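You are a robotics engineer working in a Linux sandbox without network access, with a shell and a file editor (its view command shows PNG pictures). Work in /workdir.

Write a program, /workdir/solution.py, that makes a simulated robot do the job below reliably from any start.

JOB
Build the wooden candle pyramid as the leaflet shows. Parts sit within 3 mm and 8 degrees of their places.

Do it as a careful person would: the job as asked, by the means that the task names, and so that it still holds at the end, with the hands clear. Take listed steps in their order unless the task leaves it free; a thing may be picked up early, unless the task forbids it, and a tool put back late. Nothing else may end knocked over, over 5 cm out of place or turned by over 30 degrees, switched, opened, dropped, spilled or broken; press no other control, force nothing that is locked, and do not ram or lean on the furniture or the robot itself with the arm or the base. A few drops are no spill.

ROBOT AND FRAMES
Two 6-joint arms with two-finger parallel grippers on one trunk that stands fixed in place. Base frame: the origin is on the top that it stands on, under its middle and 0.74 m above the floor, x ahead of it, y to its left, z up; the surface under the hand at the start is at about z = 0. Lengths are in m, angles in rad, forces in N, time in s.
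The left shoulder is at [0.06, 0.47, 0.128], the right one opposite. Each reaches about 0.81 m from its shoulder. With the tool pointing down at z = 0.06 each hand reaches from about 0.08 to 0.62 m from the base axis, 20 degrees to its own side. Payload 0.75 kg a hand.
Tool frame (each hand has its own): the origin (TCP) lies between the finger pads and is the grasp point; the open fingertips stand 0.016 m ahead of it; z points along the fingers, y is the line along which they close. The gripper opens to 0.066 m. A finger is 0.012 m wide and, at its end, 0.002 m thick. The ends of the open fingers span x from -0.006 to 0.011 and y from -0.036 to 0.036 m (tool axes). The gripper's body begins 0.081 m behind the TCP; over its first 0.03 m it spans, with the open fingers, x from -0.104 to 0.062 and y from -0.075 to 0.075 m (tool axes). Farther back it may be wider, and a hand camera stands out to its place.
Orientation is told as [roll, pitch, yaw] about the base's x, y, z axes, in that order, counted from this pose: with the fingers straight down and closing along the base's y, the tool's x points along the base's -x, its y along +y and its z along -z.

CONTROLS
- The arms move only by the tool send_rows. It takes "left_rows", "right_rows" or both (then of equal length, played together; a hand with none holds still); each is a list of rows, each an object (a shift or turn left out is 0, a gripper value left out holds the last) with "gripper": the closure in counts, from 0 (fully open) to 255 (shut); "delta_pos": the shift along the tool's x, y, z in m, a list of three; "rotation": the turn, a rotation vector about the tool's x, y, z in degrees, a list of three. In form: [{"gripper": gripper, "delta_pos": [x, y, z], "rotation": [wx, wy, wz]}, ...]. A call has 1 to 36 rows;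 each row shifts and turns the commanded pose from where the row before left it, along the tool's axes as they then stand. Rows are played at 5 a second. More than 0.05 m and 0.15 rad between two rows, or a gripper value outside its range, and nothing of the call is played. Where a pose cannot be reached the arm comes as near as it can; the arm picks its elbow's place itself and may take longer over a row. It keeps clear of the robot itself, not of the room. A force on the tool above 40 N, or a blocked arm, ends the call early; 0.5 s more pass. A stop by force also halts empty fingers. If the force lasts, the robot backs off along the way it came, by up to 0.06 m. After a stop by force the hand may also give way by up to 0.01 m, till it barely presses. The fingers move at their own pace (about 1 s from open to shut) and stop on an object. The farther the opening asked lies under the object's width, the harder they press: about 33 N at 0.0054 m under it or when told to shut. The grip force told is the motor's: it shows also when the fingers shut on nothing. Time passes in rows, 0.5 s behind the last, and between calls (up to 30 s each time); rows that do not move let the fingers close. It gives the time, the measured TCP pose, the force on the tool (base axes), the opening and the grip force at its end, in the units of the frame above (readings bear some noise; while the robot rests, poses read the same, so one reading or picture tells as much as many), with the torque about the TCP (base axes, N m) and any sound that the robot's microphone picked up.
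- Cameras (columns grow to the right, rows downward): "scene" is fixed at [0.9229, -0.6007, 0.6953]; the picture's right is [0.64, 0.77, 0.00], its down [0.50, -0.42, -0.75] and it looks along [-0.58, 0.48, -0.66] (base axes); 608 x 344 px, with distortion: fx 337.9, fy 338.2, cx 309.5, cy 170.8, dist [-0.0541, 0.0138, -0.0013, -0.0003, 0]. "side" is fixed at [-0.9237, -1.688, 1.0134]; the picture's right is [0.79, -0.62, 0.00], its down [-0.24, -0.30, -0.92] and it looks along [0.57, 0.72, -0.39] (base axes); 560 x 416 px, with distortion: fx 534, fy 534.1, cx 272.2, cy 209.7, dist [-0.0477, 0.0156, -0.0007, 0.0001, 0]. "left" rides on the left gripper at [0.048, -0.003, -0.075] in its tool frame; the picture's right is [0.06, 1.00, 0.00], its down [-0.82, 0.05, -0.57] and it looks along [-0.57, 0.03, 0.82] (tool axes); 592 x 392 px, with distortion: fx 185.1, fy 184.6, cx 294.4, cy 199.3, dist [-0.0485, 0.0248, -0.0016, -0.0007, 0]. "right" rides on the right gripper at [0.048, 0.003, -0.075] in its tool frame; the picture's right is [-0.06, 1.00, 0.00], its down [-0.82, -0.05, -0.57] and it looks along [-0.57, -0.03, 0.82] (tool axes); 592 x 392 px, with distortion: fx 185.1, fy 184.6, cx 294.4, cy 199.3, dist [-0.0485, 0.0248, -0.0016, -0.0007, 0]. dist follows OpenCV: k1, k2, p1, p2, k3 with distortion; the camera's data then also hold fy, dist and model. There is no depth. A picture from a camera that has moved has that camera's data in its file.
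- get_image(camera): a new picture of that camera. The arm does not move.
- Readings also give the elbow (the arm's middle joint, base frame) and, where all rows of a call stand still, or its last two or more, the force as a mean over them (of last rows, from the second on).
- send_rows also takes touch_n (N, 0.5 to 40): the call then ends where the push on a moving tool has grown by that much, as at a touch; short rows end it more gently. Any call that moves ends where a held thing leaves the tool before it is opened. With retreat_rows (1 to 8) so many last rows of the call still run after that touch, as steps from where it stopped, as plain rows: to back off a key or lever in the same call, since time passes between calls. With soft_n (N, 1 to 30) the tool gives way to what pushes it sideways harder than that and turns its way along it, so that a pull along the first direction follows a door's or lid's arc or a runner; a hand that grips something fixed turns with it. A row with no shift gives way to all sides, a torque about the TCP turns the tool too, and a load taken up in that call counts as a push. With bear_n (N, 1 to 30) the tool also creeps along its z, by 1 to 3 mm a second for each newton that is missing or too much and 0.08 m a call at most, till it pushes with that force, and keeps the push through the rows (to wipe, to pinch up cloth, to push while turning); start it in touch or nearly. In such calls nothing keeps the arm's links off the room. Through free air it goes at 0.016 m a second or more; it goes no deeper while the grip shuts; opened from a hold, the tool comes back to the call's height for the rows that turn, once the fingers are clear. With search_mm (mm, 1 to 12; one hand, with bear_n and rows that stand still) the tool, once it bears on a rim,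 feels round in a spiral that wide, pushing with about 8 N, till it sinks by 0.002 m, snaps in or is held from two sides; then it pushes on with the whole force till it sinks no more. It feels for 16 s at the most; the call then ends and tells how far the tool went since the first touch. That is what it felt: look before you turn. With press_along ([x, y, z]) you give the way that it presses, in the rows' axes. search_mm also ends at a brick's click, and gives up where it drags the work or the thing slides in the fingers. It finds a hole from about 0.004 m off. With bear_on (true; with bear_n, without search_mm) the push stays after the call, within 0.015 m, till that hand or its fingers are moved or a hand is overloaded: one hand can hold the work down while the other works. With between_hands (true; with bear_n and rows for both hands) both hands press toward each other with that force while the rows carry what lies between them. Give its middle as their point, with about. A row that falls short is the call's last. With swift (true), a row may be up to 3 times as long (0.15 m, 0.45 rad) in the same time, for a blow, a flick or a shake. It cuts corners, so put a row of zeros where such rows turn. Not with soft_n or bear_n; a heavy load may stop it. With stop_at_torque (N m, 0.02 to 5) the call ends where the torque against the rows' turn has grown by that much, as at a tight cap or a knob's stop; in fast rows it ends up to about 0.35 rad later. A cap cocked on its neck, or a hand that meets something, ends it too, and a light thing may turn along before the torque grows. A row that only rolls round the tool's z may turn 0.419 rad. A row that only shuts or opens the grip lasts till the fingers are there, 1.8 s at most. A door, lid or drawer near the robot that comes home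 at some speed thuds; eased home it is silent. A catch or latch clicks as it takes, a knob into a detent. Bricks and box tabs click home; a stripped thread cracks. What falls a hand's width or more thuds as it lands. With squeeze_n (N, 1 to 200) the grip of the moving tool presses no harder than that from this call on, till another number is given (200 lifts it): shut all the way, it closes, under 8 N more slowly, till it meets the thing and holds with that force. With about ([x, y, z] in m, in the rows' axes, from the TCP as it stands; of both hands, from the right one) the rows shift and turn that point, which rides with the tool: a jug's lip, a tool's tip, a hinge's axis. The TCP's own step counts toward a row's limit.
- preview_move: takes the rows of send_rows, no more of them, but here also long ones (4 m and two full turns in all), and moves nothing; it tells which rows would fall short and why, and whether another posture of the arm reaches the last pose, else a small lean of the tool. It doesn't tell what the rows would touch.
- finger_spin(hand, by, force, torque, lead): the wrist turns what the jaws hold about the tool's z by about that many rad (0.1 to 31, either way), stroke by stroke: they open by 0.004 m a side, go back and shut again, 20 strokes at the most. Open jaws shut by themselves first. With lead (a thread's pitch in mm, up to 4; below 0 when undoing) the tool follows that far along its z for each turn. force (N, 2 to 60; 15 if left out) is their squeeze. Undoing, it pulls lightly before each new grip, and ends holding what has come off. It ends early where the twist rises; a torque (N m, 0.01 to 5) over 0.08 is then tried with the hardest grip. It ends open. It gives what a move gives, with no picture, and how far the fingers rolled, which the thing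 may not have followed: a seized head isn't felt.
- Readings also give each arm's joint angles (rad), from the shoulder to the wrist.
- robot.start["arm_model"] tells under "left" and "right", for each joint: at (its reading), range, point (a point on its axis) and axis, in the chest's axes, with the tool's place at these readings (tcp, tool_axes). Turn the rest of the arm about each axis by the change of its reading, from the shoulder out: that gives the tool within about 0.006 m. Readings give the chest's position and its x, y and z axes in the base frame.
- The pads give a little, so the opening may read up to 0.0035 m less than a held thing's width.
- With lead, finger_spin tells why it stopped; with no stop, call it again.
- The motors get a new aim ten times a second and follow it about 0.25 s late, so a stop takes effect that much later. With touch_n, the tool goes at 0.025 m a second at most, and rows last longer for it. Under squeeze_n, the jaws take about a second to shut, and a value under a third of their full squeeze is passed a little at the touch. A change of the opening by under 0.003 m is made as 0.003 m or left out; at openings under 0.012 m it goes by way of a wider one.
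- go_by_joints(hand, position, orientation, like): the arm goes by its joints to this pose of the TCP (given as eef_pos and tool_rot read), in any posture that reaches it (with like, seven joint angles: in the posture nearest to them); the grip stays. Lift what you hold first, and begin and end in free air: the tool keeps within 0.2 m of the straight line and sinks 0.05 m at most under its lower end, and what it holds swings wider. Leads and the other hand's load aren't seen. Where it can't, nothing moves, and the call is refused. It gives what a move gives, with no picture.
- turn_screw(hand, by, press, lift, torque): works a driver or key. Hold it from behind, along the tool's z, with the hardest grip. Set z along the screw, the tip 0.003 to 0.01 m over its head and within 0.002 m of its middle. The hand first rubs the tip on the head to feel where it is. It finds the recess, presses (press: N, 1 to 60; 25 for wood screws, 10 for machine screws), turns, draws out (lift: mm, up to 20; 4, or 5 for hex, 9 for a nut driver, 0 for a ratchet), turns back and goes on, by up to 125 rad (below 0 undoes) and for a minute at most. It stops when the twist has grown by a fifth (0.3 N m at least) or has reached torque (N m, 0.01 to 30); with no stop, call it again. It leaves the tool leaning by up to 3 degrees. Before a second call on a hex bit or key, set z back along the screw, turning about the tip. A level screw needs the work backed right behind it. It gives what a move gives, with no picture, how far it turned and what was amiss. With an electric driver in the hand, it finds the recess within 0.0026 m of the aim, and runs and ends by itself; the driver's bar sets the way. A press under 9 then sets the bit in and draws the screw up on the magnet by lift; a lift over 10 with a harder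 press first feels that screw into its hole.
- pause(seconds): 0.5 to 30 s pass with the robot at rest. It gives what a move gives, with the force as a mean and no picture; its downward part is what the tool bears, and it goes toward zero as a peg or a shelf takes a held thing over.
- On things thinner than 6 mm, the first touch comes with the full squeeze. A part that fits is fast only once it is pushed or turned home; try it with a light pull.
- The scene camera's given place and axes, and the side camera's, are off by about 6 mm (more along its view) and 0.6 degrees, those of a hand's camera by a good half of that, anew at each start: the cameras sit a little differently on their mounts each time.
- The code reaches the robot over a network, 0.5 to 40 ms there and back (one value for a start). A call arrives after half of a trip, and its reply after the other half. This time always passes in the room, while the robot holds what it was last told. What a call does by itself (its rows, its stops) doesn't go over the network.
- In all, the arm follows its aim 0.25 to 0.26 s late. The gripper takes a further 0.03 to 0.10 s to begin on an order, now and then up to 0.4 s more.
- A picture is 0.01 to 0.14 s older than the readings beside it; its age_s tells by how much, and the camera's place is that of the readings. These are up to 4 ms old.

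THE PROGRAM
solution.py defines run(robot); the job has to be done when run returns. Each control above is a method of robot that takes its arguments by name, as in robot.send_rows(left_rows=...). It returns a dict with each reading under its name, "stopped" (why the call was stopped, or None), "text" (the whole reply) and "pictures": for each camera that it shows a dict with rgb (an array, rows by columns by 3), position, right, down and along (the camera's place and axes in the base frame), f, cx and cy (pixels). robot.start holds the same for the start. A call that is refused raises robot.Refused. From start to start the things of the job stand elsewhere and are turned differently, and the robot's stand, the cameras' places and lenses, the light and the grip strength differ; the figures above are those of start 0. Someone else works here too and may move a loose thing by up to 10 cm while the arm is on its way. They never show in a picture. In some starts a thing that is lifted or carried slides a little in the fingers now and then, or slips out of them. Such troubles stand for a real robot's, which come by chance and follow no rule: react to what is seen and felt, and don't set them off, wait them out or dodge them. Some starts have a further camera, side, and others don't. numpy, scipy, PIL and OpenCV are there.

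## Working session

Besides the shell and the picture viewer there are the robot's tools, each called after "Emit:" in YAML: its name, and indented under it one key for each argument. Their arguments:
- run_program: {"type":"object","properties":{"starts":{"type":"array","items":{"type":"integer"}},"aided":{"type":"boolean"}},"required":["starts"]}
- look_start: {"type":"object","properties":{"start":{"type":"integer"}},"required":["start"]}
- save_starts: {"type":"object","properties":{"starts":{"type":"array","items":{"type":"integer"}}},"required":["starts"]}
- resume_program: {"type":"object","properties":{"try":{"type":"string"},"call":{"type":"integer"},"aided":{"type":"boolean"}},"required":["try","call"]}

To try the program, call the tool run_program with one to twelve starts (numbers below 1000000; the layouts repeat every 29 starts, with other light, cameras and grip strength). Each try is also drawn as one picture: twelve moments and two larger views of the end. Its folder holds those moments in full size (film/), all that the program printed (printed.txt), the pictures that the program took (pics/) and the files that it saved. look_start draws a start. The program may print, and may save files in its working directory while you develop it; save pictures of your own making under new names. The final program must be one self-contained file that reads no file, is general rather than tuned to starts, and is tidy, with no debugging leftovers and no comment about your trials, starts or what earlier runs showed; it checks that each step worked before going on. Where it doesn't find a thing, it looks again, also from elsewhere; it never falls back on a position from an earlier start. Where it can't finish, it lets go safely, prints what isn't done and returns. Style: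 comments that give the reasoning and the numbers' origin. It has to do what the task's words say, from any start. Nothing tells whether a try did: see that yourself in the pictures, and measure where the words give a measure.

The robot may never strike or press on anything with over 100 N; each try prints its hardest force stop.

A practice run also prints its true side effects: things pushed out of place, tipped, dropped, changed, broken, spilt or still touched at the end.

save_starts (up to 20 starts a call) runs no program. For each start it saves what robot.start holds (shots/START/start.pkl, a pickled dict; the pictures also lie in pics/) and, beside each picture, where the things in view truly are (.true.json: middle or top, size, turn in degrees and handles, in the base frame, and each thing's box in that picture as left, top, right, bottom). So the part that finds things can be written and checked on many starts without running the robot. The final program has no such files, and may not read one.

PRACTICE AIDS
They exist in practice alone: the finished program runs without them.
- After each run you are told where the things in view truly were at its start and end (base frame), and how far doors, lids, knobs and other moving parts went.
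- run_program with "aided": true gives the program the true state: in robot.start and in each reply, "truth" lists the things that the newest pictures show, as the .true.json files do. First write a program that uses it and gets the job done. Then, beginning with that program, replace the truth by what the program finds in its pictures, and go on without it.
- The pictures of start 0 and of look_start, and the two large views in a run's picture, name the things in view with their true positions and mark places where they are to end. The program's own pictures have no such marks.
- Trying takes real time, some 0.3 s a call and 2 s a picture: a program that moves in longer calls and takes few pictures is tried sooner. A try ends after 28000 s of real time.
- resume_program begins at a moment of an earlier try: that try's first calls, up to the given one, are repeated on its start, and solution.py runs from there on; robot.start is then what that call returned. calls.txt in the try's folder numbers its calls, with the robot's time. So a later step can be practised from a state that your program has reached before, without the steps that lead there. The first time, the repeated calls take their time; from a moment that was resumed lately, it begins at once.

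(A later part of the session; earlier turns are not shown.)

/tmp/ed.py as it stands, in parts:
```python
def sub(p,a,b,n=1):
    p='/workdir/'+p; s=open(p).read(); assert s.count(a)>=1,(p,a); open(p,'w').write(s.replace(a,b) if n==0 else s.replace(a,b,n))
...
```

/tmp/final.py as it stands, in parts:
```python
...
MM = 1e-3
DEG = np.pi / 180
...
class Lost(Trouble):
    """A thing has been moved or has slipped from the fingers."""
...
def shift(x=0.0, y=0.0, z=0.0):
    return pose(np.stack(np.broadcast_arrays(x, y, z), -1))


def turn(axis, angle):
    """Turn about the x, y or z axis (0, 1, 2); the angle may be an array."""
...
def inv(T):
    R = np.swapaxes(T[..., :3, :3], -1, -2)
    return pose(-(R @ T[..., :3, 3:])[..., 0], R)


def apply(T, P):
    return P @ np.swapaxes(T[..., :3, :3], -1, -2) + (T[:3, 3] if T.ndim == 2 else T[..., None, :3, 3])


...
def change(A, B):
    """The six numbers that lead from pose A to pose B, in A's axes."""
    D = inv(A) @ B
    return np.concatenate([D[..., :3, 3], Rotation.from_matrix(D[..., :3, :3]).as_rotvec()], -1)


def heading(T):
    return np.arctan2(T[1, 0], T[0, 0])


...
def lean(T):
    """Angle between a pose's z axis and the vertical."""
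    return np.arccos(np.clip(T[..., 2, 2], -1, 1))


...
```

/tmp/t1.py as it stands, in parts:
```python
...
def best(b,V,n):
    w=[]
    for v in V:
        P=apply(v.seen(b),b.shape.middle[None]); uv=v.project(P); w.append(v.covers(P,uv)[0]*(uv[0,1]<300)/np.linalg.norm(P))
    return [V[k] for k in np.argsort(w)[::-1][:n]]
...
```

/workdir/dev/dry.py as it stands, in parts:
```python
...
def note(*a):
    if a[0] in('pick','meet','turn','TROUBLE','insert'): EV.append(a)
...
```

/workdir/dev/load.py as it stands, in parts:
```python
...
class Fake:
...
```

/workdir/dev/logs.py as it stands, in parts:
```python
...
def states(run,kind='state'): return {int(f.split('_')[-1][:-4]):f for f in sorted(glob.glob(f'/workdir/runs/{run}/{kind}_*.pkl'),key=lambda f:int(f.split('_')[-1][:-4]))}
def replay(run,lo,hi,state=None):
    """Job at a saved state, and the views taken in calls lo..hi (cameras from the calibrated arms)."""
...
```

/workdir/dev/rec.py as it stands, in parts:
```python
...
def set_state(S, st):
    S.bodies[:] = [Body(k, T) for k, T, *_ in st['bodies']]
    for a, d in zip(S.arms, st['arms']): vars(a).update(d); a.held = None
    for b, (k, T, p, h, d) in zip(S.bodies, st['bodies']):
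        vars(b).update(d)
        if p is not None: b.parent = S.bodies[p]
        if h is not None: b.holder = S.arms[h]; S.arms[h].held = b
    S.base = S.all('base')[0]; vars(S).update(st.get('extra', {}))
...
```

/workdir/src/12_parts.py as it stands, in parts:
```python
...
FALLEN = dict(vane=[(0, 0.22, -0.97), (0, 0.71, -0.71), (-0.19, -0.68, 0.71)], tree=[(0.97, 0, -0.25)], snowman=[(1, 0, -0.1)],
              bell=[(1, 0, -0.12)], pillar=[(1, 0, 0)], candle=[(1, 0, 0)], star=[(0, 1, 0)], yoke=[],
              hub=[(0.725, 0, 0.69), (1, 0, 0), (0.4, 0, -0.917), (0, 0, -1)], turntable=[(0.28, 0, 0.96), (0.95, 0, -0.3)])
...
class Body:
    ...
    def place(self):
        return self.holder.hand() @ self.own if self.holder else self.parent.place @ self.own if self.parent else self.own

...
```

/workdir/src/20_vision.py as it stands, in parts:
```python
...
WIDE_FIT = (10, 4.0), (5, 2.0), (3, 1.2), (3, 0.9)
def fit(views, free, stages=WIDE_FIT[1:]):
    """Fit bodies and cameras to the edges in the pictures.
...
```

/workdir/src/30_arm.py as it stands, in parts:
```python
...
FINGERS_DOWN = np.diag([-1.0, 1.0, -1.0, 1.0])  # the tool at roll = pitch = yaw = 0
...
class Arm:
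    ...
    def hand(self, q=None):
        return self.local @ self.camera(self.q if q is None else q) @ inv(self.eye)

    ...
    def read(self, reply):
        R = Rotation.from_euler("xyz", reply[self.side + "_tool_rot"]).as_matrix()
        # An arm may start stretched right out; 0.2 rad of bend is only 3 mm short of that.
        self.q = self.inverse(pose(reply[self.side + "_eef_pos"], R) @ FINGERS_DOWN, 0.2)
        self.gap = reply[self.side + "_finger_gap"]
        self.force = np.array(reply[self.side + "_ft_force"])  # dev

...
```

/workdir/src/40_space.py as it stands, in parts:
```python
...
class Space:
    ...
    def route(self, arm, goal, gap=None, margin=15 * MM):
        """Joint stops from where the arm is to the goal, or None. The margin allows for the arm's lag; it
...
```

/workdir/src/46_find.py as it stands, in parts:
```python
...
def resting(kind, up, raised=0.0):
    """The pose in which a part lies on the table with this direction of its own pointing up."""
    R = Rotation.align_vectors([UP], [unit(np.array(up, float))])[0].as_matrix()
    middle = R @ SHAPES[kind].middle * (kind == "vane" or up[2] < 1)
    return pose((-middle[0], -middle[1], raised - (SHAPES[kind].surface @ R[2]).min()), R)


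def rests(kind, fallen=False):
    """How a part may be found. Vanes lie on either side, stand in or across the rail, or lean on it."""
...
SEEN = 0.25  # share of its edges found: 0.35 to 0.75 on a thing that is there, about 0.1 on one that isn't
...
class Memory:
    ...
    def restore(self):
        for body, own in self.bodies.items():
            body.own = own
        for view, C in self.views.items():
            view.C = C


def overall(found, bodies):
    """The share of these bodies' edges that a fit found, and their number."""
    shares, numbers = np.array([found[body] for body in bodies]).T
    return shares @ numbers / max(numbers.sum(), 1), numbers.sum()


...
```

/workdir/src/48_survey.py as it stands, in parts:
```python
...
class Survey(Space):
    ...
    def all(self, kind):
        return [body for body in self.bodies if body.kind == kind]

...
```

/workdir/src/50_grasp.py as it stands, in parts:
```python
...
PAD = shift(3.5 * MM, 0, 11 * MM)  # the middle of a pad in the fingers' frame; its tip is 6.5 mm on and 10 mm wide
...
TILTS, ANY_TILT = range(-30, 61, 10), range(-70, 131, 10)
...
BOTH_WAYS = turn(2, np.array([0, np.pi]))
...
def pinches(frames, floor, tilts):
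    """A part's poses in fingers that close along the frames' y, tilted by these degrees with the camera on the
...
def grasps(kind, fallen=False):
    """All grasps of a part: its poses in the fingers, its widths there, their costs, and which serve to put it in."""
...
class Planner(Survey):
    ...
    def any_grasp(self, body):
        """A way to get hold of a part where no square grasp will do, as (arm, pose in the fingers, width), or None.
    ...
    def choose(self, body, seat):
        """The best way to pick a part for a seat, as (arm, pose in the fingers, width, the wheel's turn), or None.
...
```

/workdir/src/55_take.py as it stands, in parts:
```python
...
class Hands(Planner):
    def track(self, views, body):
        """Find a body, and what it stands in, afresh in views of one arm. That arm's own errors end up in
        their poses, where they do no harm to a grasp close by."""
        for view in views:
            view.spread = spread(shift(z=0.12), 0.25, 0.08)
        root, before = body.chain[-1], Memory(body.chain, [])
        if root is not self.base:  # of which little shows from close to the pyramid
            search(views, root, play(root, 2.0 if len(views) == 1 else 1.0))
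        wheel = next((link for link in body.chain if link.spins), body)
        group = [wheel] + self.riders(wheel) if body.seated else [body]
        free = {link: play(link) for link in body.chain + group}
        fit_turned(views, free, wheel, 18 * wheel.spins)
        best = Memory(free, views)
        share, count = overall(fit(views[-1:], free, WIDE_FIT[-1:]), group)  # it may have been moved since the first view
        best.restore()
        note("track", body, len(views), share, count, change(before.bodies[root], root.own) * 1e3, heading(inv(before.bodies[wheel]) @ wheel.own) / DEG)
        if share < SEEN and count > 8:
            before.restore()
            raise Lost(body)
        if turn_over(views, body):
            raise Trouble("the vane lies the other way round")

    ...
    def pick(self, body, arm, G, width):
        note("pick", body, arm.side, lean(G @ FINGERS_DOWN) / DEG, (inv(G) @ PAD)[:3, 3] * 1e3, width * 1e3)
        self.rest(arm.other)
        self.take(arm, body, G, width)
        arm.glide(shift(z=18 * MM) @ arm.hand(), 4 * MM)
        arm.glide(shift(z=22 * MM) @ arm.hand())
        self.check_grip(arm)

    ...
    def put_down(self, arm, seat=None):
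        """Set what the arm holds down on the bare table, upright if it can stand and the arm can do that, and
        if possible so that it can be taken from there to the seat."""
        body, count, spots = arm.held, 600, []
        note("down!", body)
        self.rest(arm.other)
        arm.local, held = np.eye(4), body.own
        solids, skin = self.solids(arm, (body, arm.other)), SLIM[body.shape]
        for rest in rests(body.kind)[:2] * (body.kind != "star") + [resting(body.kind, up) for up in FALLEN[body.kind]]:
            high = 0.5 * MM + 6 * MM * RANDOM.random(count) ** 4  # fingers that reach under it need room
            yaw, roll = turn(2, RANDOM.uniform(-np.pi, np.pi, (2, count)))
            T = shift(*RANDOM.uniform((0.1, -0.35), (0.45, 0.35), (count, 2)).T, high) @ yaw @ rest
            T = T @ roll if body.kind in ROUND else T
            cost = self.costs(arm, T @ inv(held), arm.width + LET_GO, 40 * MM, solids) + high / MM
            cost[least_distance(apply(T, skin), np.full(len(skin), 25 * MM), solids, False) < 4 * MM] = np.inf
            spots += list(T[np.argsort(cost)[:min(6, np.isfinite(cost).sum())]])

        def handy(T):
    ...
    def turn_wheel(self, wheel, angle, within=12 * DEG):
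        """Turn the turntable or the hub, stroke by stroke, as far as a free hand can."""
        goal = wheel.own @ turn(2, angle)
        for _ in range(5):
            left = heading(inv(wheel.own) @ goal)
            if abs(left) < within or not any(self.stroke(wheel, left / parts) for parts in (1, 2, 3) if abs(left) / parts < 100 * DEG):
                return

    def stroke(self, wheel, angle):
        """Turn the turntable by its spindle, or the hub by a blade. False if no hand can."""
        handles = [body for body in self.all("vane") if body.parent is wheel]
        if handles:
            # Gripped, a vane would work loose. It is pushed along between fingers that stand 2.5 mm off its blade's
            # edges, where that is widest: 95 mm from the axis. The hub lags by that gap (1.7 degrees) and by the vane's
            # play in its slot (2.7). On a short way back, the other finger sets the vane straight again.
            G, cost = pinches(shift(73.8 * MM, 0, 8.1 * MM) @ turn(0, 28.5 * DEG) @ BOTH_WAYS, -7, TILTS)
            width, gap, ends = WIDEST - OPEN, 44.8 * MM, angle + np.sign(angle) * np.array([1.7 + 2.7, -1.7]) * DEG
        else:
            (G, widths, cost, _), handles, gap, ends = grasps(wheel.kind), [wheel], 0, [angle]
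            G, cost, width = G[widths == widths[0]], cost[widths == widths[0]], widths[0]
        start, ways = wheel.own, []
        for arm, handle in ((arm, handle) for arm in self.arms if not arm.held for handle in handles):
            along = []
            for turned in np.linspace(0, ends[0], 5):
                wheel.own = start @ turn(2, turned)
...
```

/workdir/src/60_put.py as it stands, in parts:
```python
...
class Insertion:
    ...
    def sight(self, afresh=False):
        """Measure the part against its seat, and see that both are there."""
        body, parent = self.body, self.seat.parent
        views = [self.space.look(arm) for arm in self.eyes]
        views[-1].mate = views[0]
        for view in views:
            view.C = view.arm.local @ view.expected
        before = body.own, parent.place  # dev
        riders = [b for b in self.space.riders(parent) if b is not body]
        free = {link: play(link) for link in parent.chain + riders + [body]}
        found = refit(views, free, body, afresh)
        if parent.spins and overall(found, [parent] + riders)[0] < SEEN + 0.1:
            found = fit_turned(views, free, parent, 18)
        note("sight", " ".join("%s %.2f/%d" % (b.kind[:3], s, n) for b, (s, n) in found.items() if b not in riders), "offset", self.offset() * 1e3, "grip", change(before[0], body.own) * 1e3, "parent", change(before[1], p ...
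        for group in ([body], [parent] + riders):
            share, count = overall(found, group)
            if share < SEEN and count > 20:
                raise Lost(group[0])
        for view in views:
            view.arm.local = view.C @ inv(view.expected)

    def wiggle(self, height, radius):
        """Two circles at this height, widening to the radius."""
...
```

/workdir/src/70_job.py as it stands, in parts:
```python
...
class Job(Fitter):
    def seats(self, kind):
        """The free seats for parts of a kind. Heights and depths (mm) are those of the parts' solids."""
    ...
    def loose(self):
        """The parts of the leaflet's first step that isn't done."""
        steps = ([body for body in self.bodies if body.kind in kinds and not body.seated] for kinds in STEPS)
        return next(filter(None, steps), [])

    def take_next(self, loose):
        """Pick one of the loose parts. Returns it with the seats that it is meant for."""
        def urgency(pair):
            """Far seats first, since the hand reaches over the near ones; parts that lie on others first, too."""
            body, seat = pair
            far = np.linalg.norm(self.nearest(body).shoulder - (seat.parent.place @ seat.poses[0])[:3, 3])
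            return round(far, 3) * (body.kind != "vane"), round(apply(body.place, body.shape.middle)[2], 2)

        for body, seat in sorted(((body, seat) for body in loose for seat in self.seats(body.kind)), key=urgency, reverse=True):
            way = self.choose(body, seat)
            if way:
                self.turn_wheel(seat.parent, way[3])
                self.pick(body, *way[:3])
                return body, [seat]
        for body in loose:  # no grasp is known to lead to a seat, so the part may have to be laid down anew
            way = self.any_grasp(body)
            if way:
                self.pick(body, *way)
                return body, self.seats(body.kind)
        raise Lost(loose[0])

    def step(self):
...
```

View /workdir/v/a.png

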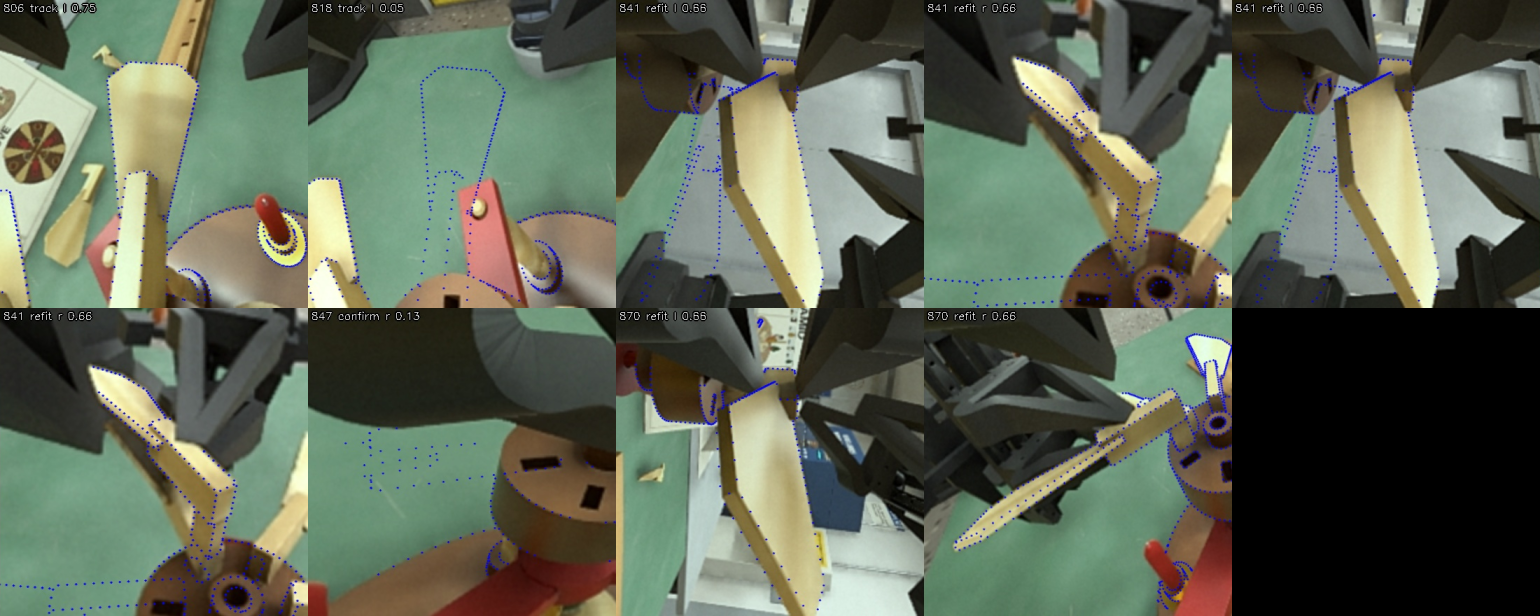

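```bash
cd /workdir && cat > /tmp/t33.py <<'E'
exec(open('/workdir/dev/logs.py').read())
run='049_start158'
L=pickle.load(open(f'/workdir/runs/{run}/log.pkl','rb'))
st=pickle.load(open(states(run)[798],'rb')); S=Job(Fake(st['start'])); set_state(S,st)
hub,=S.all('hub'); arm=S.arms[0]; arm.local=np.eye(4)
print([round(heading(b.place)/DEG) for b in S.all('vane') if b.seated])
for e in L['log']:
    if e['name']!='get_image':
        for a in S.arms: a.read(e['rep'])
    if 805<=e['n']<=818 and e['name']!='get_image':
        P=(arm.hand()@PAD)[:3,3]-hub.place[:3,3]; a=e.get('args',e.get('kw',{}))
        print(e['n'],e['name'],len(a.get('left_rows',[])),'ang %.1f r %.1f z %.1f'%(np.arctan2(P[1],P[0])/DEG,np.hypot(*P[:2])*1e3,P[2]*1e3),'gap %.1f'%(arm.gap*1e3),arm.q.round(2),arm.force.round(1),e['rep'].get('stopped'),'lean',round(lean(arm.hand()@FINGERS_DOWN)/DEG))
E
python3 /tmp/t33.py; grep -n "^SEEN\|SEEN =" src/*.py; grep -n "def follow" -A48 src/30_arm.py
```

```text
[-73, 107, -13, 47]
805 send_rows 5 ang -79.3 r 87.3 z 65.3 gap 65.9 [-1.25  0.5   0.95  0.4   1.39  0.11] [-1.8  3.3 -1.3] None lean 30
807 send_rows 4 ang -75.6 r 90.4 z 54.4 gap 65.9 [-1.24  0.51  0.97  0.4   1.36  0.11] [-1.2  3.8 -0.8] None lean 30
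808 send_rows 6 ang -72.6 r 95.1 z 43.3 gap 65.9 [-1.23  0.52  0.98  0.41  1.33  0.11] [ 0.9 -3.   1.2] None lean 30
809 send_rows 3 ang -72.2 r 93.7 z 44.5 gap 65.9 [-1.23  0.53  0.97  0.41  1.34  0.11] [-1.5  2.2 -2. ] None lean 30
810 send_rows 3 ang -72.0 r 95.5 z 44.0 gap 65.9 [-1.23  0.52  0.98  0.41  1.33  0.1 ] [ 2.3 -6.4  1.9] None lean 31
811 send_rows 3 ang -72.1 r 95.3 z 44.1 gap 45.0 [-1.23  0.52  0.98  0.41  1.33  0.1 ] [ 1.2 -4.   0.1] None lean 31
812 send_rows 36 ang -167.5 r 94.2 z 47.3 gap 45.0 [-1.05  0.08  1.66 -0.56  1.12  2.14] [ 2.7 -4.8  0.2] None lean 35
813 send_rows 2 ang -167.7 r 94.3 z 47.2 gap 45.0 [-1.05  0.08  1.66 -0.56  1.12  2.15] [ 2.6 -4.9  1. ] None lean 35
814 send_rows 9 ang -161.5 r 93.4 z 49.6 gap 45.0 [-1.07  0.08  1.65 -0.51  1.06  2.01] [-1.5  3.1 -1.1] None lean 34
815 send_rows 3 ang -161.4 r 93.4 z 49.7 gap 45.0 [-1.07  0.08  1.65 -0.51  1.06  2.01] [-0.2 -0.2 -0.4] None lean 34
816 send_rows 3 ang -161.1 r 93.1 z 49.9 gap 65.9 [-1.07  0.08  1.65 -0.51  1.06  2.01] [ 1.  -1.4  0.9] None lean 34
817 send_rows 10 ang -175.5 r 79.8 z 86.0 gap 65.9 [-1.02  0.01  1.61 -0.5   1.17  2.  ] [ 0.3  0.3 -2.4] None lean 34
src/46_find.py:241:SEEN = 0.25  # share of its edges found: 0.35 to 0.75 on a thing that is there, about 0.1 on one that isn't
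src/48_survey.py:7:UNSEEN = Shape(hulls=[prism(rectangle(-200, 800, -800, 800), 0, 160),
144:    def follow(self, path, **options):
145-        """Move through these joints, one row each, and come to rest at the last."""
146-        steps = np.diff(np.vstack([self.q, path]), axis=0)
147-        way = np.clip((steps + np.vstack([steps[1:], steps[-1:]])) / 0.003, -1, 1)
148-        aims = self.order(np.asarray(path), way)
149-        self.send(np.vstack([aims, aims[-1], self.order(path[-1], 0.5 * way[-1])]), **options)
150-
151-    def swing(self, stops, **options):
152-        """Go from one joint vector to the next, at up to 0.035 m and 0.12 rad a row, easing into each."""
153-        path, here = [], self.q
154-        for q in stops:
155-            T = self.tool(np.linspace(here, q, 13))
156-            steps = change(T[:-1], T[1:])
157-            rows = 12 * max(np.linalg.norm(steps[:, :3], axis=1).max() / 0.035, np.linalg.norm(steps[:, 3:], axis=1).max() / 0.12)
158-            pace = np.r_[0.5, np.ones(int(rows)), 0.6, 0.3, 0.1]
159-            path += list(here + np.outer(np.cumsum(pace) / pace.sum(), q - here))
160-            here = q
161-        self.trim = np.zeros(6)
162-        self.follow(path, **options)
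163-
164-    def line(self, A, B, step):
165-        """Joints along the straight way from hand pose A to B, at most `step` apart; NaN where it can't be."""
166-        d = change(A, B)
167-        n = 1 + int(max(np.linalg.norm(d[:3]), 0.12 * np.linalg.norm(d[3:])) / step)
168-        return self.joints(A @ motion(np.outer(np.arange(1, n + 1) / n, d)))
169-
170-    def glide(self, H, step=8 * MM, slack=7 * MM):
171-        """Go straight to H. In free air the hand ends within 4 mm of it, or twice that if the arm is stretched out;
172-        `slack` short of it means that it is held up."""
173-        path, way = self.line(self.hand(), H, step), unit((H - self.hand())[:3, 3])
174-        if np.isnan(path).any():
175-            raise Trouble(f"the {self.side} arm can't reach")
176-        self.follow(path)
177-        miss = (H - self.hand())[:3, 3]
178-        if max(miss @ way, np.linalg.norm(miss) / 2) > slack:
179-            self.sync()
180-            raise Trouble(f"the {self.side} hand is held up")
181-
182-    def settle(self, H, within=0.5 * MM, step=8 * MM):
183-        """Glide to H, then take up what friction leaves of the way."""
184-        self.glide(H, step)
185-        for _ in range(2):
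186-            if np.linalg.norm(self.hand()[:3, 3] - H[:3, 3]) < within:
187-                break
188-            q = self.joints(H)
189-            self.trim = np.clip(self.trim + 0.4 * (q - self.q), -0.006, 0.006)
190-            self.follow([q])
191-
192-    def grip(self, gap, rows=3, **options):
```

```bash
cd /workdir && grep -n "def confirm" -A52 src/48_survey.py; grep -n "^def overall" -A8 src/46_find.py; grep -n "^def fit_turned" -A22 src/46_find.py; grep -h " turned " runs/04[0-9]_*/notes.txt -B1 | grep "track vane" | awk '{print $6}' | sort -n | awk '{a[NR]=$1} END {print NR, a[1],a[2],a[3],a[4],a[5],a[6],a[int(NR/2)]}'
```

```text
192:    def confirm(self, views, body, span=180):
193-        """Whether a body is close to where it is thought to be. A wheel may have turned there by `span` degrees."""
194-        riders = self.riders(body)
195-        free = {link: play(link, 1 if link in riders else 2) for link in body.chain + riders}
196-        start = Memory(free, views)
197-        if body.spins:
198-            found = fit_turned(views, free, body, min(span, 90) if body.kind == "star" else span)
199-        else:
200-            found = fit(views, free, WIDE_FIT)
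201-        own, (share, count) = body.own, overall(found, [body] + riders)
202-        note("confirm", body, share, count)
203-        start.restore()
204-        if share > SEEN + 0.08 and count > 20:
205-            body.own = own
206-        return body.own is own
270:def overall(found, bodies):
271-    """The share of these bodies' edges that a fit found, and their number."""
272-    shares, numbers = np.array([found[body] for body in bodies]).T
273-    return shares @ numbers / max(numbers.sum(), 1), numbers.sum()
274-
275-
276-def refit(views, free, body, afresh=True):
277-    """Like fit, but one body, which may have slid, is also sought more widely if asked or if it shows badly."""
278-    start, found = body.own, fit(views, free)
305:def fit_turned(views, free, wheel, span):
306-    """Like fit, but from all turns of a wheel within `span` degrees either way; the one that shows most edges stays."""
307-    start, results = Memory(free, views), []
308-    for degrees in range(-span, span + 1, 6):
309-        start.restore()
310-        wheel.own = wheel.own @ turn(2, degrees * DEG)
311-        found = fit(views, free)
312-        results.append((overall(found, free)[0] - 1e-4 * abs(degrees), found, Memory(free, views)))
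313-    _, found, best = max(results, key=lambda result: result[0])
314-    best.restore()
315-    return found
62 0.349 0.409 0.454 0.492 0.51 0.525 0.668
```

```bash
cd /workdir && grep -n "def audit" -A26 src/48_survey.py; grep -H " turned .* vanes ." runs/04[0-9]_*/notes.txt -B1 | grep "track vane" | awk '{print $6,$7,$1}' | sort -n | head -8; grep -h " turned .* vanes ." runs/04[89]_*/notes.txt | cut -c1-120
```

```text
177:    def audit(self, views, reach, bodies=None):
178-        """See that the things within reach of these views are still where they were."""
179-        near = [b for b in bodies or self.bodies if not (b.holder or b.excused or b.kind == "leaflet")
180-                and min(np.linalg.norm(apply(view.seen(b), b.shape.middle)) for view in views) < reach] if views else []
181-        if near:
182-            memory = Memory(near, views)
183-            found = fit(views, {body: play(body) for body in near})
184-            note("audit", " ".join("%s %.2f/%d" % (b.kind[:3], s, n) for b, (s, n) in found.items() if n > 10))
185-            memory.restore()
186-            for body, (share, count) in found.items():
187-                # At a glance, a wheel that has turned by a spoke looks much the same, so only small turns are allowed.
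188-                if share < SEEN - 0.05 and count > 25 and not self.confirm(views, body, 24):
189-                    if not (body.parent in near and self.confirm(views, body.parent, 24) and self.confirm(views, body, 24)):
190-                        raise Lost(body)
191-
192-    def confirm(self, views, body, span=180):
193-        """Whether a body is close to where it is thought to be. A wheel may have turned there by `span` degrees."""
194-        riders = self.riders(body)
195-        free = {link: play(link, 1 if link in riders else 2) for link in body.chain + riders}
196-        start = Memory(free, views)
197-        if body.spins:
198-            found = fit_turned(views, free, body, min(span, 90) if body.kind == "star" else span)
199-        else:
200-            found = fit(views, free, WIDE_FIT)
201-        own, (share, count) = body.own, overall(found, [body] + riders)
202-        note("confirm", body, share, count)
203-        start.restore()
0.349 220 runs/049_start158/notes.txt-818
0.409 197 runs/049_start164/notes.txt-767
0.546 258 runs/049_start157/notes.txt-938
0.589 371 runs/048_start148/notes.txt-1074
0.619 159 runs/049_start160/notes.txt-642
0.638 344 runs/049_start157/notes.txt-1081
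0.64 174 runs/049_start157/notes.txt-797
0.642 299 runs/049_start162/notes.txt-989
1057   31 turned -32.4 vanes 0.434 0.694 -0.0894 0.0518 0.35 0.319
1074   37 turned 1.78 vanes -0.154 0.506 -0.625 0.369 0.711 0.00968
797  166 turned 86.8 vanes -0.242 -0.17 1.06
938  184 turned 57 vanes -1.5 -0.774 0.149 0.428 0.0363
1081  202 turned -20.8 vanes 0.18 -0.674 -0.0267 0.204 0.123 0.202
818  156 turned -91.6 vanes 0.0727 0.17 -1.19 0.0687
1103  225 turned 55.9 vanes 0.554 0.114 0.0437 0.129 0.174 0.474
1121  230 turned 0.365 vanes 0.248 -0.00089 0.167 -0.255 -0.232 0.546
1025  180 turned -28.4 vanes -0.579 -0.165 0.111 0.469 -0.127 -0.221
642  145 turned -30.9 vanes 0.726
1066  207 turned 59.5 vanes 0.513 -0.0572 -0.391 0.255 0.00745 -0.249
989  199 turned -33 vanes -0.713 0.163 0.0468 0.546 0.281 -0.0436
720  136 turned 59.3 vanes 0.159
965  170 turned -89.2 vanes 0.434 0.107 0.648 0.389 -0.267
1122  220 turned 74.8 vanes 0.458 0.354 0.253 0.307 0.322 0.354
1139  225 turned 0.746 vanes -0.0616 0.143 0.107 0.685 0.0821 -0.0225
767  152 turned 58.8 vanes -0.994 0.125 -2.05
1023  186 turned -10.9 vanes 1.25 1.29 0.59 1.03 0.97 0.817
977  204 turned 58.3 vanes 0.00448 0.16 0.242 0.068 0.0383
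1080  218 turned -20.4 vanes 0.156 -0.00922 -0.255 -0.146 -0.424 0.822
1021  186 turned -5.05 vanes 0.352 0.0926 0.48 0.435 0.0286 0.219
```

```bash
cd /workdir && cat /tmp/ed.py && cat > /tmp/e1.py <<'E'
exec(open('/tmp/ed.py').read())
sub('55_take', '''        share, count = overall(fit(views[-1:], free, WIDE_FIT[-1:]), group)  # it may have been moved since the first view
        best.restore()
        note("track", body, len(views), share, count, change(before.bodies[root], root.own) * 1e3, heading(inv(before.bodies[wheel]) @ wheel.own) / DEG)
        if share < SEEN and count > 8:
''', '''        found = fit(views[-1:], free, WIDE_FIT[-1:])  # it may have been moved since the first view
        best.restore()
        note("track", body, len(views), *overall(found, group), *found[body], change(before.bodies[root], root.own) * 1e3, heading(inv(before.bodies[wheel]) @ wheel.own) / DEG)
        if any(share < SEEN and count > 8 for share, count in (overall(found, group), found[body])):
''')
sub('55_take', '''            # play in its slot (2.7). On a short way back, the other finger sets the vane straight again.
            G, cost = pinches(shift(73.8 * MM, 0, 8.1 * MM) @ turn(0, 28.5 * DEG) @ BOTH_WAYS, -7, TILTS)
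''', '''            # play in its slot (2.7). On a short way back, the other finger sets the vane straight again. The hand may
            # ride up by 6 mm on its way round, so the fingertips reach twice as far past the blade.
            G, cost = pinches(shift(73.8 * MM, 0, 8.1 * MM) @ turn(0, 28.5 * DEG) @ BOTH_WAYS, -12, TILTS)
''')
sub('55_take', '''        for rest in rests(body.kind)[:2] * (body.kind != "star") + [resting(body.kind, up) for up in FALLEN[body.kind]]:
            high =''', '''        steady = rests(body.kind)[:2] * (body.kind != "star") + [resting(body.kind, up) for up in FALLEN[body.kind]]
        # Where the hold allows none of these, the part is set down as low as it can be, and left to tip over.
        shaky = [resting(body.kind, -(turn(1, degrees * DEG) @ held)[2, :3]) for degrees in range(-60, 61, 20)]
        for k, rest in enumerate(steady + sorted(shaky, key=lambda T: apply(T, body.shape.middle)[2])):
            if spots and k >= len(steady):
                break
            high =''')
sub('60_put', '''        for group in ([body], [parent] + riders):
            share, count = overall(found, group)
            if share < SEEN and count > 20:
                raise Lost(group[0])
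''', '''        for group in ([body], [parent] + riders):
            share, count = overall(found, group)
            if share < SEEN and count > 20:
                raise Lost(group[0])
        for rider in riders:  # a wheel that has turned by a whole spoke looks the same but for one of these
            if found[rider][0] < SEEN / 2 and found[rider][1] > 40:
                raise Lost(rider)
''')
sub('70_job', '''        for body, seat in sorted(((body, seat) for body in loose for seat in self.seats(body.kind)), key=urgency, reverse=True):
            way = self.choose(body, seat)
            if way:
                self.turn_wheel(seat.parent, way[3])
                self.pick(body, *way[:3])
                return body, [seat]
        for body in loose:  # no grasp is known to lead to a seat, so the part may have to be laid down anew
            way = self.any_grasp(body)
            if way:
                self.pick(body, *way)
                return body, self.seats(body.kind)
        raise Lost(loose[0])
''', '''        # The vanes' blades sweep 0.1 m round the axis, and a hand needs as much again. Vanes in there go first.
        cramped = [body for body in loose if body.kind == "vane"
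                   and np.hypot(*apply(inv(self.base.place) @ body.place, body.shape.middle)[:2]) < 0.2]
        for bodies in (cramped, loose):
            for body, seat in sorted(((b, seat) for b in bodies for seat in self.seats(b.kind)), key=urgency, reverse=True):
                way = self.choose(body, seat)
                if way:
                    self.turn_wheel(seat.parent, way[3])
                    self.pick(body, *way[:3])
                    return body, [seat]
            for body in bodies:  # no grasp is known to lead to a seat, so the part may have to be laid down anew
                way = self.any_grasp(body)
                if way:
                    self.pick(body, *way)
                    return body, self.seats(body.kind)
        raise Lost(loose[0])
''')
E
python3 /tmp/e1.py && ./cfg x 0 99 && grep -n "def riders" -A4 src/*.py && cat > /tmp/t30.py <<'E'
exec(open('/workdir/dev/logs.py').read())
import time
S,V=replay('049_start160',0,0,876)
arm=S.arms[1]; body=arm.held
def travel(a,goal,gap=None):
    t=time.time(); r=[S.route(a,goal,None,m*MM) is not None for m in (15,)] if np.isfinite(goal).all() else 'nan'
    T=a.hand(goal)@body.own
    print('travel',a.side,T[:3,3].round(3),'up',T[2,:3].round(2),'mid z',apply(T,body.shape.middle)[2].round(3),r,round(time.time()-t,1)); return False
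S.travel=travel; S.rest=lambda a:None; S.look=None
seat,=S.seats('vane')
G,w,own,final=grasps('vane')
for g in [body.own]+[G[k] for k in np.flatnonzero(final)[:20:3]]:
    body.own=g; print('lean',round(lean(g@FINGERS_DOWN)/DEG),g[2,:3].round(2))
    n=[0]
    def tr(a,goal,gap=None):
        n[0]+=1
        if n[0]<2: travel(a,goal)
        return False
    S.travel=tr
    try: S.put_down(arm,None)
    except Trouble as e: print('  spots',n)
E
python3 /tmp/t30.py
```

```text
def sub(p,a,b,n=1):
    p='/workdir/'+p; s=open(p).read(); assert s.count(a)>=1,(p,a); open(p,'w').write(s.replace(a,b) if n==0 else s.replace(a,b,n))
def between(p,a,b,new):
    p='/workdir/'+p; s=open(p).read(); i=s.index(a); j=s.index(b,i) if b else len(s); open(p,'w').write(s[:i]+new+s[j:])
def app(p,t): open('/workdir/'+p,'a').write(t)
insert (array([inf]), array([0.]))
onward 35
False
there is no place to put the vane downTraceback (most recent call last):
  File "/tmp/e1.py", line 2, in <module>
    sub('55_take', '''        share, count = overall(fit(views[-1:], free, WIDE_FIT[-1:]), group)  # it may have been moved since the first view
    ~~~^^^^^^^^^^^^^^^^^^^^^^^^^^^^^^^^^^^^^^^^^^^^^^^^^^^^^^^^^^^^^^^^^^^^^^^^^^^^^^^^^^^^^^^^^^^^^^^^^^^^^^^^^^^^^^^^^^^^^^^^^^^^^^^^^^^^^^^^^
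            best.restore()
            ^^^^^^^^^^^^^^
    ...<5 lines>...
            if any(share < SEEN and count > 8 for share, count in (overall(found, group), found[body])):
            ^^^^^^^^^^^^^^^^^^^^^^^^^^^^^^^^^^^^^^^^^^^^^^^^^^^^^^^^^^^^^^^^^^^^^^^^^^^^^^^^^^^^^^^^^^^^
    ''')
    ^^^^
  File "<string>", line 2, in sub
FileNotFoundError: [Errno 2] No such file or directory: '/workdir/55_take'
```

```bash
cd /workdir && sed -i "s/sub('\([0-9]*_[a-z]*\)'/sub('src\/\1.py'/" /tmp/e1.py && python3 /tmp/e1.py && ./cfg x 0 99 && grep -n "def riders" -A4 src/*.py && cat > /tmp/t30.py <<'E'
exec(open('/workdir/dev/logs.py').read())
import time
S,V=replay('049_start160',0,0,876)
arm=S.arms[1]; body=arm.held
def travel(a,goal,gap=None):
    t=time.time(); r=[S.route(a,goal,None,m*MM) is not None for m in (15,)] if np.isfinite(goal).all() else 'nan'
    T=a.hand(goal)@body.own
    print('travel',a.side,T[:3,3].round(3),'up',T[2,:3].round(2),'mid z',apply(T,body.shape.middle)[2].round(3),r,round(time.time()-t,1)); return False
S.travel=travel; S.rest=lambda a:None; S.look=None
seat,=S.seats('vane')
G,w,own,final=grasps('vane')
for g in [body.own]+[G[k] for k in np.flatnonzero(final)[:20:3]]:
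    body.own=g; print('lean',round(lean(g@FINGERS_DOWN)/DEG),g[2,:3].round(2))
    n=[0]
    def tr(a,goal,gap=None):
        n[0]+=1
        if n[0]<2: travel(a,goal)
        return False
    S.travel=tr
    try: S.put_down(arm,None)
    except Trouble as e: print('  spots',n)
E
python3 /tmp/t30.py
```

```text
src/48_survey.py:173:    def riders(self, body):
src/48_survey.py-174-        """The parts on a wheel, which show its turn better than it does itself."""
src/48_survey.py-175-        return [b for b in self.bodies if b.parent is body and body.spins]
src/48_survey.py-176-
src/48_survey.py-177-    def audit(self, views, reach, bodies=None):
lean 69 [ 0.94 -0.   -0.35]
travel right [0.14 0.04 0.06] up [-0.16  0.    0.99] mid z 0.053 [True] 1.4
  spots [6]
lean 30 [-0.5   0.   -0.87]
travel right [ 0.17 -0.25  0.06] up [-0.17 -0.    0.98] mid z 0.052 [True] 0.4
  spots [6]
lean 20 [ 0.34 -0.   -0.94]
travel right [ 0.25 -0.25  0.06] up [-0.19 -0.68  0.71] mid z 0.048 [True] 0.6
  spots [6]
lean 0 [ 0.  0. -1.]
travel right [ 0.26 -0.3   0.06] up [-0.19 -0.68  0.71] mid z 0.048 [True] 0.0
  spots [6]
lean 10 [-0.17  0.   -0.98]
travel right [ 0.25 -0.08  0.06] up [-0.19 -0.68  0.71] mid z 0.048 [True] 0.6
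  spots [6]
lean 30 [ 0.5   0.   -0.87]
travel right [ 0.25 -0.31  0.06] up [-0.19 -0.68  0.71] mid z 0.048 [True] 0.0
  spots [6]
lean 40 [-0.64  0.   -0.77]
travel right [ 0.17 -0.18  0.07] up [-0.34 -0.    0.94] mid z 0.055 [True] 0.5
  spots [6]
lean 60 [ 0.87  0.   -0.5 ]
travel right [ 0.14 -0.09  0.07] up [-0.34 -0.    0.94] mid z 0.055 [True] 1.6
  spots [6]
```

```bash
cd /workdir && cp runs/049_start160/trouble_876.pkl runs/049_start160/state_876.pkl && ./cfg 049_start160 876 99
```

```text
(no output)
```

Emit:
resume_program:
  try: "049_start160"
  call: 876

```text
start 160: the program ran to its end; ended at 1971 s after 185 calls; force stops 0; side effects: none; picture: runs/050_start160/film.png
truly, at the start (base frame, m): pyramid base middle [0.361, 0.079, 0.016], turned -89.0 degrees; wooden pillar middle [0.452, 0.443, 0.069], turned -99.0 degrees; red candle middle [0.392, 0.453, 0.043], turned -99.0 degrees; wooden pillar middle [0.442, 0.384, 0.069], turned -99.0 degrees; red candle middle [0.383, 0.393, 0.043], turned -99.0 degrees; wooden pillar middle [0.433, 0.325, 0.069], turned -99.0 degrees; red candle middle [0.374, 0.334, 0.043], turned -99.0 degrees; pyramid turntable middle [0.091, 0.281, 0.075], turned -177.0 degrees; little fir tree middle [0.197, 0.492, 0.026], turned 175.0 degrees; little snowman middle [0.548, 0.472, 0.026], turned 154.0 degrees; little bell middle [0.238, 0.284, 0.024], turned -99.0 degrees; three-armed yoke middle [0.25, -0.199, 0.007], turned 1.0 degrees; vane hub middle [0.08, -0.22, 0.024], turned 93.0 degrees; wooden vane middle [0.45, -0.075, 0.026], turned 0.0 degrees; wooden vane middle [0.622, -0.366, 0.011], turned -40.0 degrees; wooden vane middle [0.582, -0.183, 0.011], turned -57.0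 degrees
truly, at the end (base frame, m): pyramid base middle [0.361, 0.079, 0.016], turned -89.0 degrees; wooden pillar middle [0.429, 0.08, 0.079], turned -119.0 degrees; red candle middle [0.405, 0.008, 0.053], turned -118.0 degrees; wooden pillar middle [0.329, 0.019, 0.079], turned -178.0 degrees; red candle middle [0.401, 0.152, 0.053], turned 153.0 degrees; wooden pillar middle [0.326, 0.137, 0.079], turned -134.0 degrees; red candle middle [0.278, 0.077, 0.053], turned -73.0 degrees; pyramid turntable middle [0.362, 0.079, 0.093], turned -89.0 degrees; little fir tree middle [0.378, 0.053, 0.06], turned 87.0 degrees; little snowman middle [0.376, 0.106, 0.06], turned 155.0 degrees; little bell middle [0.332, 0.078, 0.058], turned 37.0 degrees; three-armed yoke middle [0.354, 0.065, 0.131], turned 151.0 degrees; vane hub middle [0.361, 0.079, 0.176], turned -89.0 degrees; wooden vane middle [0.414, 0.111, 0.189], turned 31.0 degrees; wooden vane middle [0.36, 0.14, 0.189], turned 91.0 degrees; wooden vane middle [0.307, 0.109, 0.189], turned 151.0 degrees
Trying again: the vane is not where it was.
real 371 pics 40 moves 291 cpu 42 calls 1061 MB 250
```

```bash
cd /workdir && ./save ctx12b && ./show 050_start160 'pick|CHECK|down!|meet|turn|TROU|found|confirm|SEATED' 160 | head -30; cat runs/050_start160/printed.txt | tail -3; ./cfg 049_start160 583 99
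```

```text
876  CHECKPOINT -1
876  CHECKPOINT 17
876  down! vane
884  pick vane left 10 [9.0 0.0 10.9] 7.7
888  TROUBLE the vane is not where it was
901  confirm vane 0.218 317
901  found vane 0 [0.133 0.030 0.003] [0.1 -1.0 0.1]
901  pick vane left 118 [64.0 -7.0 4.3] 2.6
914  meet [0.143 -0.063 0.225] 40
957  SEATED vane [0.6 0.1 0.8 -24.1 42.1 1.1]
957  CHECKPOINT 18
973  pick star left 30 [0.0 0.0 31.1] 6.6
1013  SEATED star [-0.4 -0.4 -0.5 -11.8 3.5 -4.8]
1013  CHECKPOINT 19
1013  turn hub -33.2 left 1.03
1031  turned -34.4 vanes 0.699 -0.00498 0.724 1.14 -0.581 0.951
1031  turn hub 1.22 left 0.932
1047  turned 0.672 vanes 0.417 0.424 0.744 0.572 0.0884 0.391
Trying again: the vane is not where it was.
real 371 pics 40 moves 291 cpu 42 calls 1061 MB 250
```

Emit:
resume_program:
  try: "049_start160"
  call: 583

```text
start 160: the program ran to its end; ended at 1807 s after 416 calls; force stops 0; side effects: none; picture: runs/051_start160/film.png
truly, at the start (base frame, m): pyramid base middle [0.361, 0.079, 0.016], turned -89.0 degrees; wooden pillar middle [0.452, 0.443, 0.069], turned -99.0 degrees; red candle middle [0.392, 0.453, 0.043], turned -99.0 degrees; wooden pillar middle [0.442, 0.384, 0.069], turned -99.0 degrees; red candle middle [0.383, 0.393, 0.043], turned -99.0 degrees; wooden pillar middle [0.433, 0.325, 0.069], turned -99.0 degrees; red candle middle [0.374, 0.334, 0.043], turned -99.0 degrees; pyramid turntable middle [0.091, 0.281, 0.075], turned -177.0 degrees; little fir tree middle [0.197, 0.492, 0.026], turned 175.0 degrees; little snowman middle [0.548, 0.472, 0.026], turned 154.0 degrees; little bell middle [0.238, 0.284, 0.024], turned -99.0 degrees; three-armed yoke middle [0.25, -0.199, 0.007], turned 1.0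 degrees; vane hub middle [0.08, -0.22, 0.024], turned 93.0 degrees; wooden vane middle [0.45, -0.075, 0.026], turned 0.0 degrees; wooden vane middle [0.622, -0.366, 0.011], turned -40.0 degrees; wooden vane middle [0.582, -0.183, 0.011], turned -57.0 degrees
truly, at the end (base frame, m): pyramid base middle [0.361, 0.079, 0.016], turned -89.0 degrees; wooden pillar middle [0.429, 0.08, 0.079], turned -119.0 degrees; red candle middle [0.405, 0.008, 0.053], turned -118.0 degrees; wooden pillar middle [0.329, 0.02, 0.079], turned -178.0 degrees; red candle middle [0.401, 0.152, 0.053], turned 153.0 degrees; wooden pillar middle [0.326, 0.137, 0.079], turned -134.0 degrees; red candle middle [0.278, 0.077, 0.053], turned -73.0 degrees; pyramid turntable middle [0.361, 0.079, 0.093], turned -89.0 degrees; little fir tree middle [0.377, 0.054, 0.06], turned 87.0 degrees; little snowman middle [0.376, 0.106, 0.06], turned 154.0 degrees; little bell middle [0.332, 0.078, 0.058], turned 37.0 degrees; three-armed yoke middle [0.354, 0.065, 0.131], turned 151.0 degrees; vane hub middle [0.361, 0.08, 0.176], turned -28.0 degrees; wooden vane middle [0.413, 0.112, 0.189], turned 32.0 degrees; wooden vane middle [0.308, 0.11, 0.19], turned 150.0 degrees; wooden vane middle [0.416, 0.051, 0.189], turned -28.0 degrees
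real 755 pics 88 moves 586 cpu 80 calls 999 MB 275
```

```bash
cd /workdir; ./show 051_start160 'pick|CHECK|down!|meet|turn|TROU|found|confirm|SEATED|inspect' 140 | head -50; ./cfg x 0 99
```

```text
583  CHECKPOINT -1
583  CHECKPOINT 12
583  pick vane right 13.5 [8.8 -0.3 10.1] 7.7
596  down! vane
603  pick vane right 50 [9.0 0.0 9.8] 7.7
640  SEATED vane [0.3 -0.2 0.2 3.8 36.3 -4.3]
640  CHECKPOINT 13
640  turn hub 30 left 1.06
661  turned 29.4 vanes -0.55
661  pick vane right 30 [9.0 0.0 11.7] 7.7
698  SEATED vane [0.6 0.2 0.3 -7.1 41.4 -0.2]
698  CHECKPOINT 14
698  pick vane right 114 [60.0 -6.1 4.8] 2.6
715  meet [0.256 -0.094 0.220] 20
756  SEATED vane [0.5 0.1 0.6 -5.2 39.3 4.6]
756  CHECKPOINT 15
756  pick vane right 118 [64.0 -7.0 4.3] 2.6
773  meet [0.198 -0.076 0.282] 20
815  SEATED vane [0.8 0.1 0.2 -3.0 26.4 1.2]
815  CHECKPOINT 16
815  pick vane right 40 [9.0 0.0 11.8] 7.7
856  SEATED vane [0.3 -0.2 0.6 -16.2 41.6 -2.1]
856  CHECKPOINT 17
856  pick vane right 117 [61.9 -6.8 4.4] 2.6
873  meet [0.195 -0.048 0.255] 20
912  SEATED vane [0.8 0.2 0.2 5.2 41.5 8.8]
912  CHECKPOINT 18
928  inspect -0.4/0.49 1.8/0.22
928  inspect 0.5/0.72 0.9/0.46
928  inspect 0.3/0.66 3.7/0.28
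928  inspect -0.0/0.71 2.1/0.24
928  inspect 0.4/0.70 4.0/0.27
928  inspect -0.2/0.45 2.5/0.19
928  pick star left 30 [0.0 0.0 31.1] 6.6
967  SEATED star [-0.2 -0.6 -0.5 -7.5 11.4 0.2]
967  CHECKPOINT 19
967  turn hub -26.5 left 1.01
985  turned -26.6 vanes 0.557 -1.46 0.305 0.58 0.925 0.153
998  inspect -0.6/0.64 1.2/0.33
998  inspect 0.1/0.62 0.8/0.54
998  inspect -0.1/0.68 0.2/0.40
998  inspect -0.3/0.54 1.5/0.24
998  inspect -0.1/0.71 2.6/0.25
998  inspect 0.2/0.72 1.2/0.62
998  inspect -0.2/0.55 0.6/0.41
```

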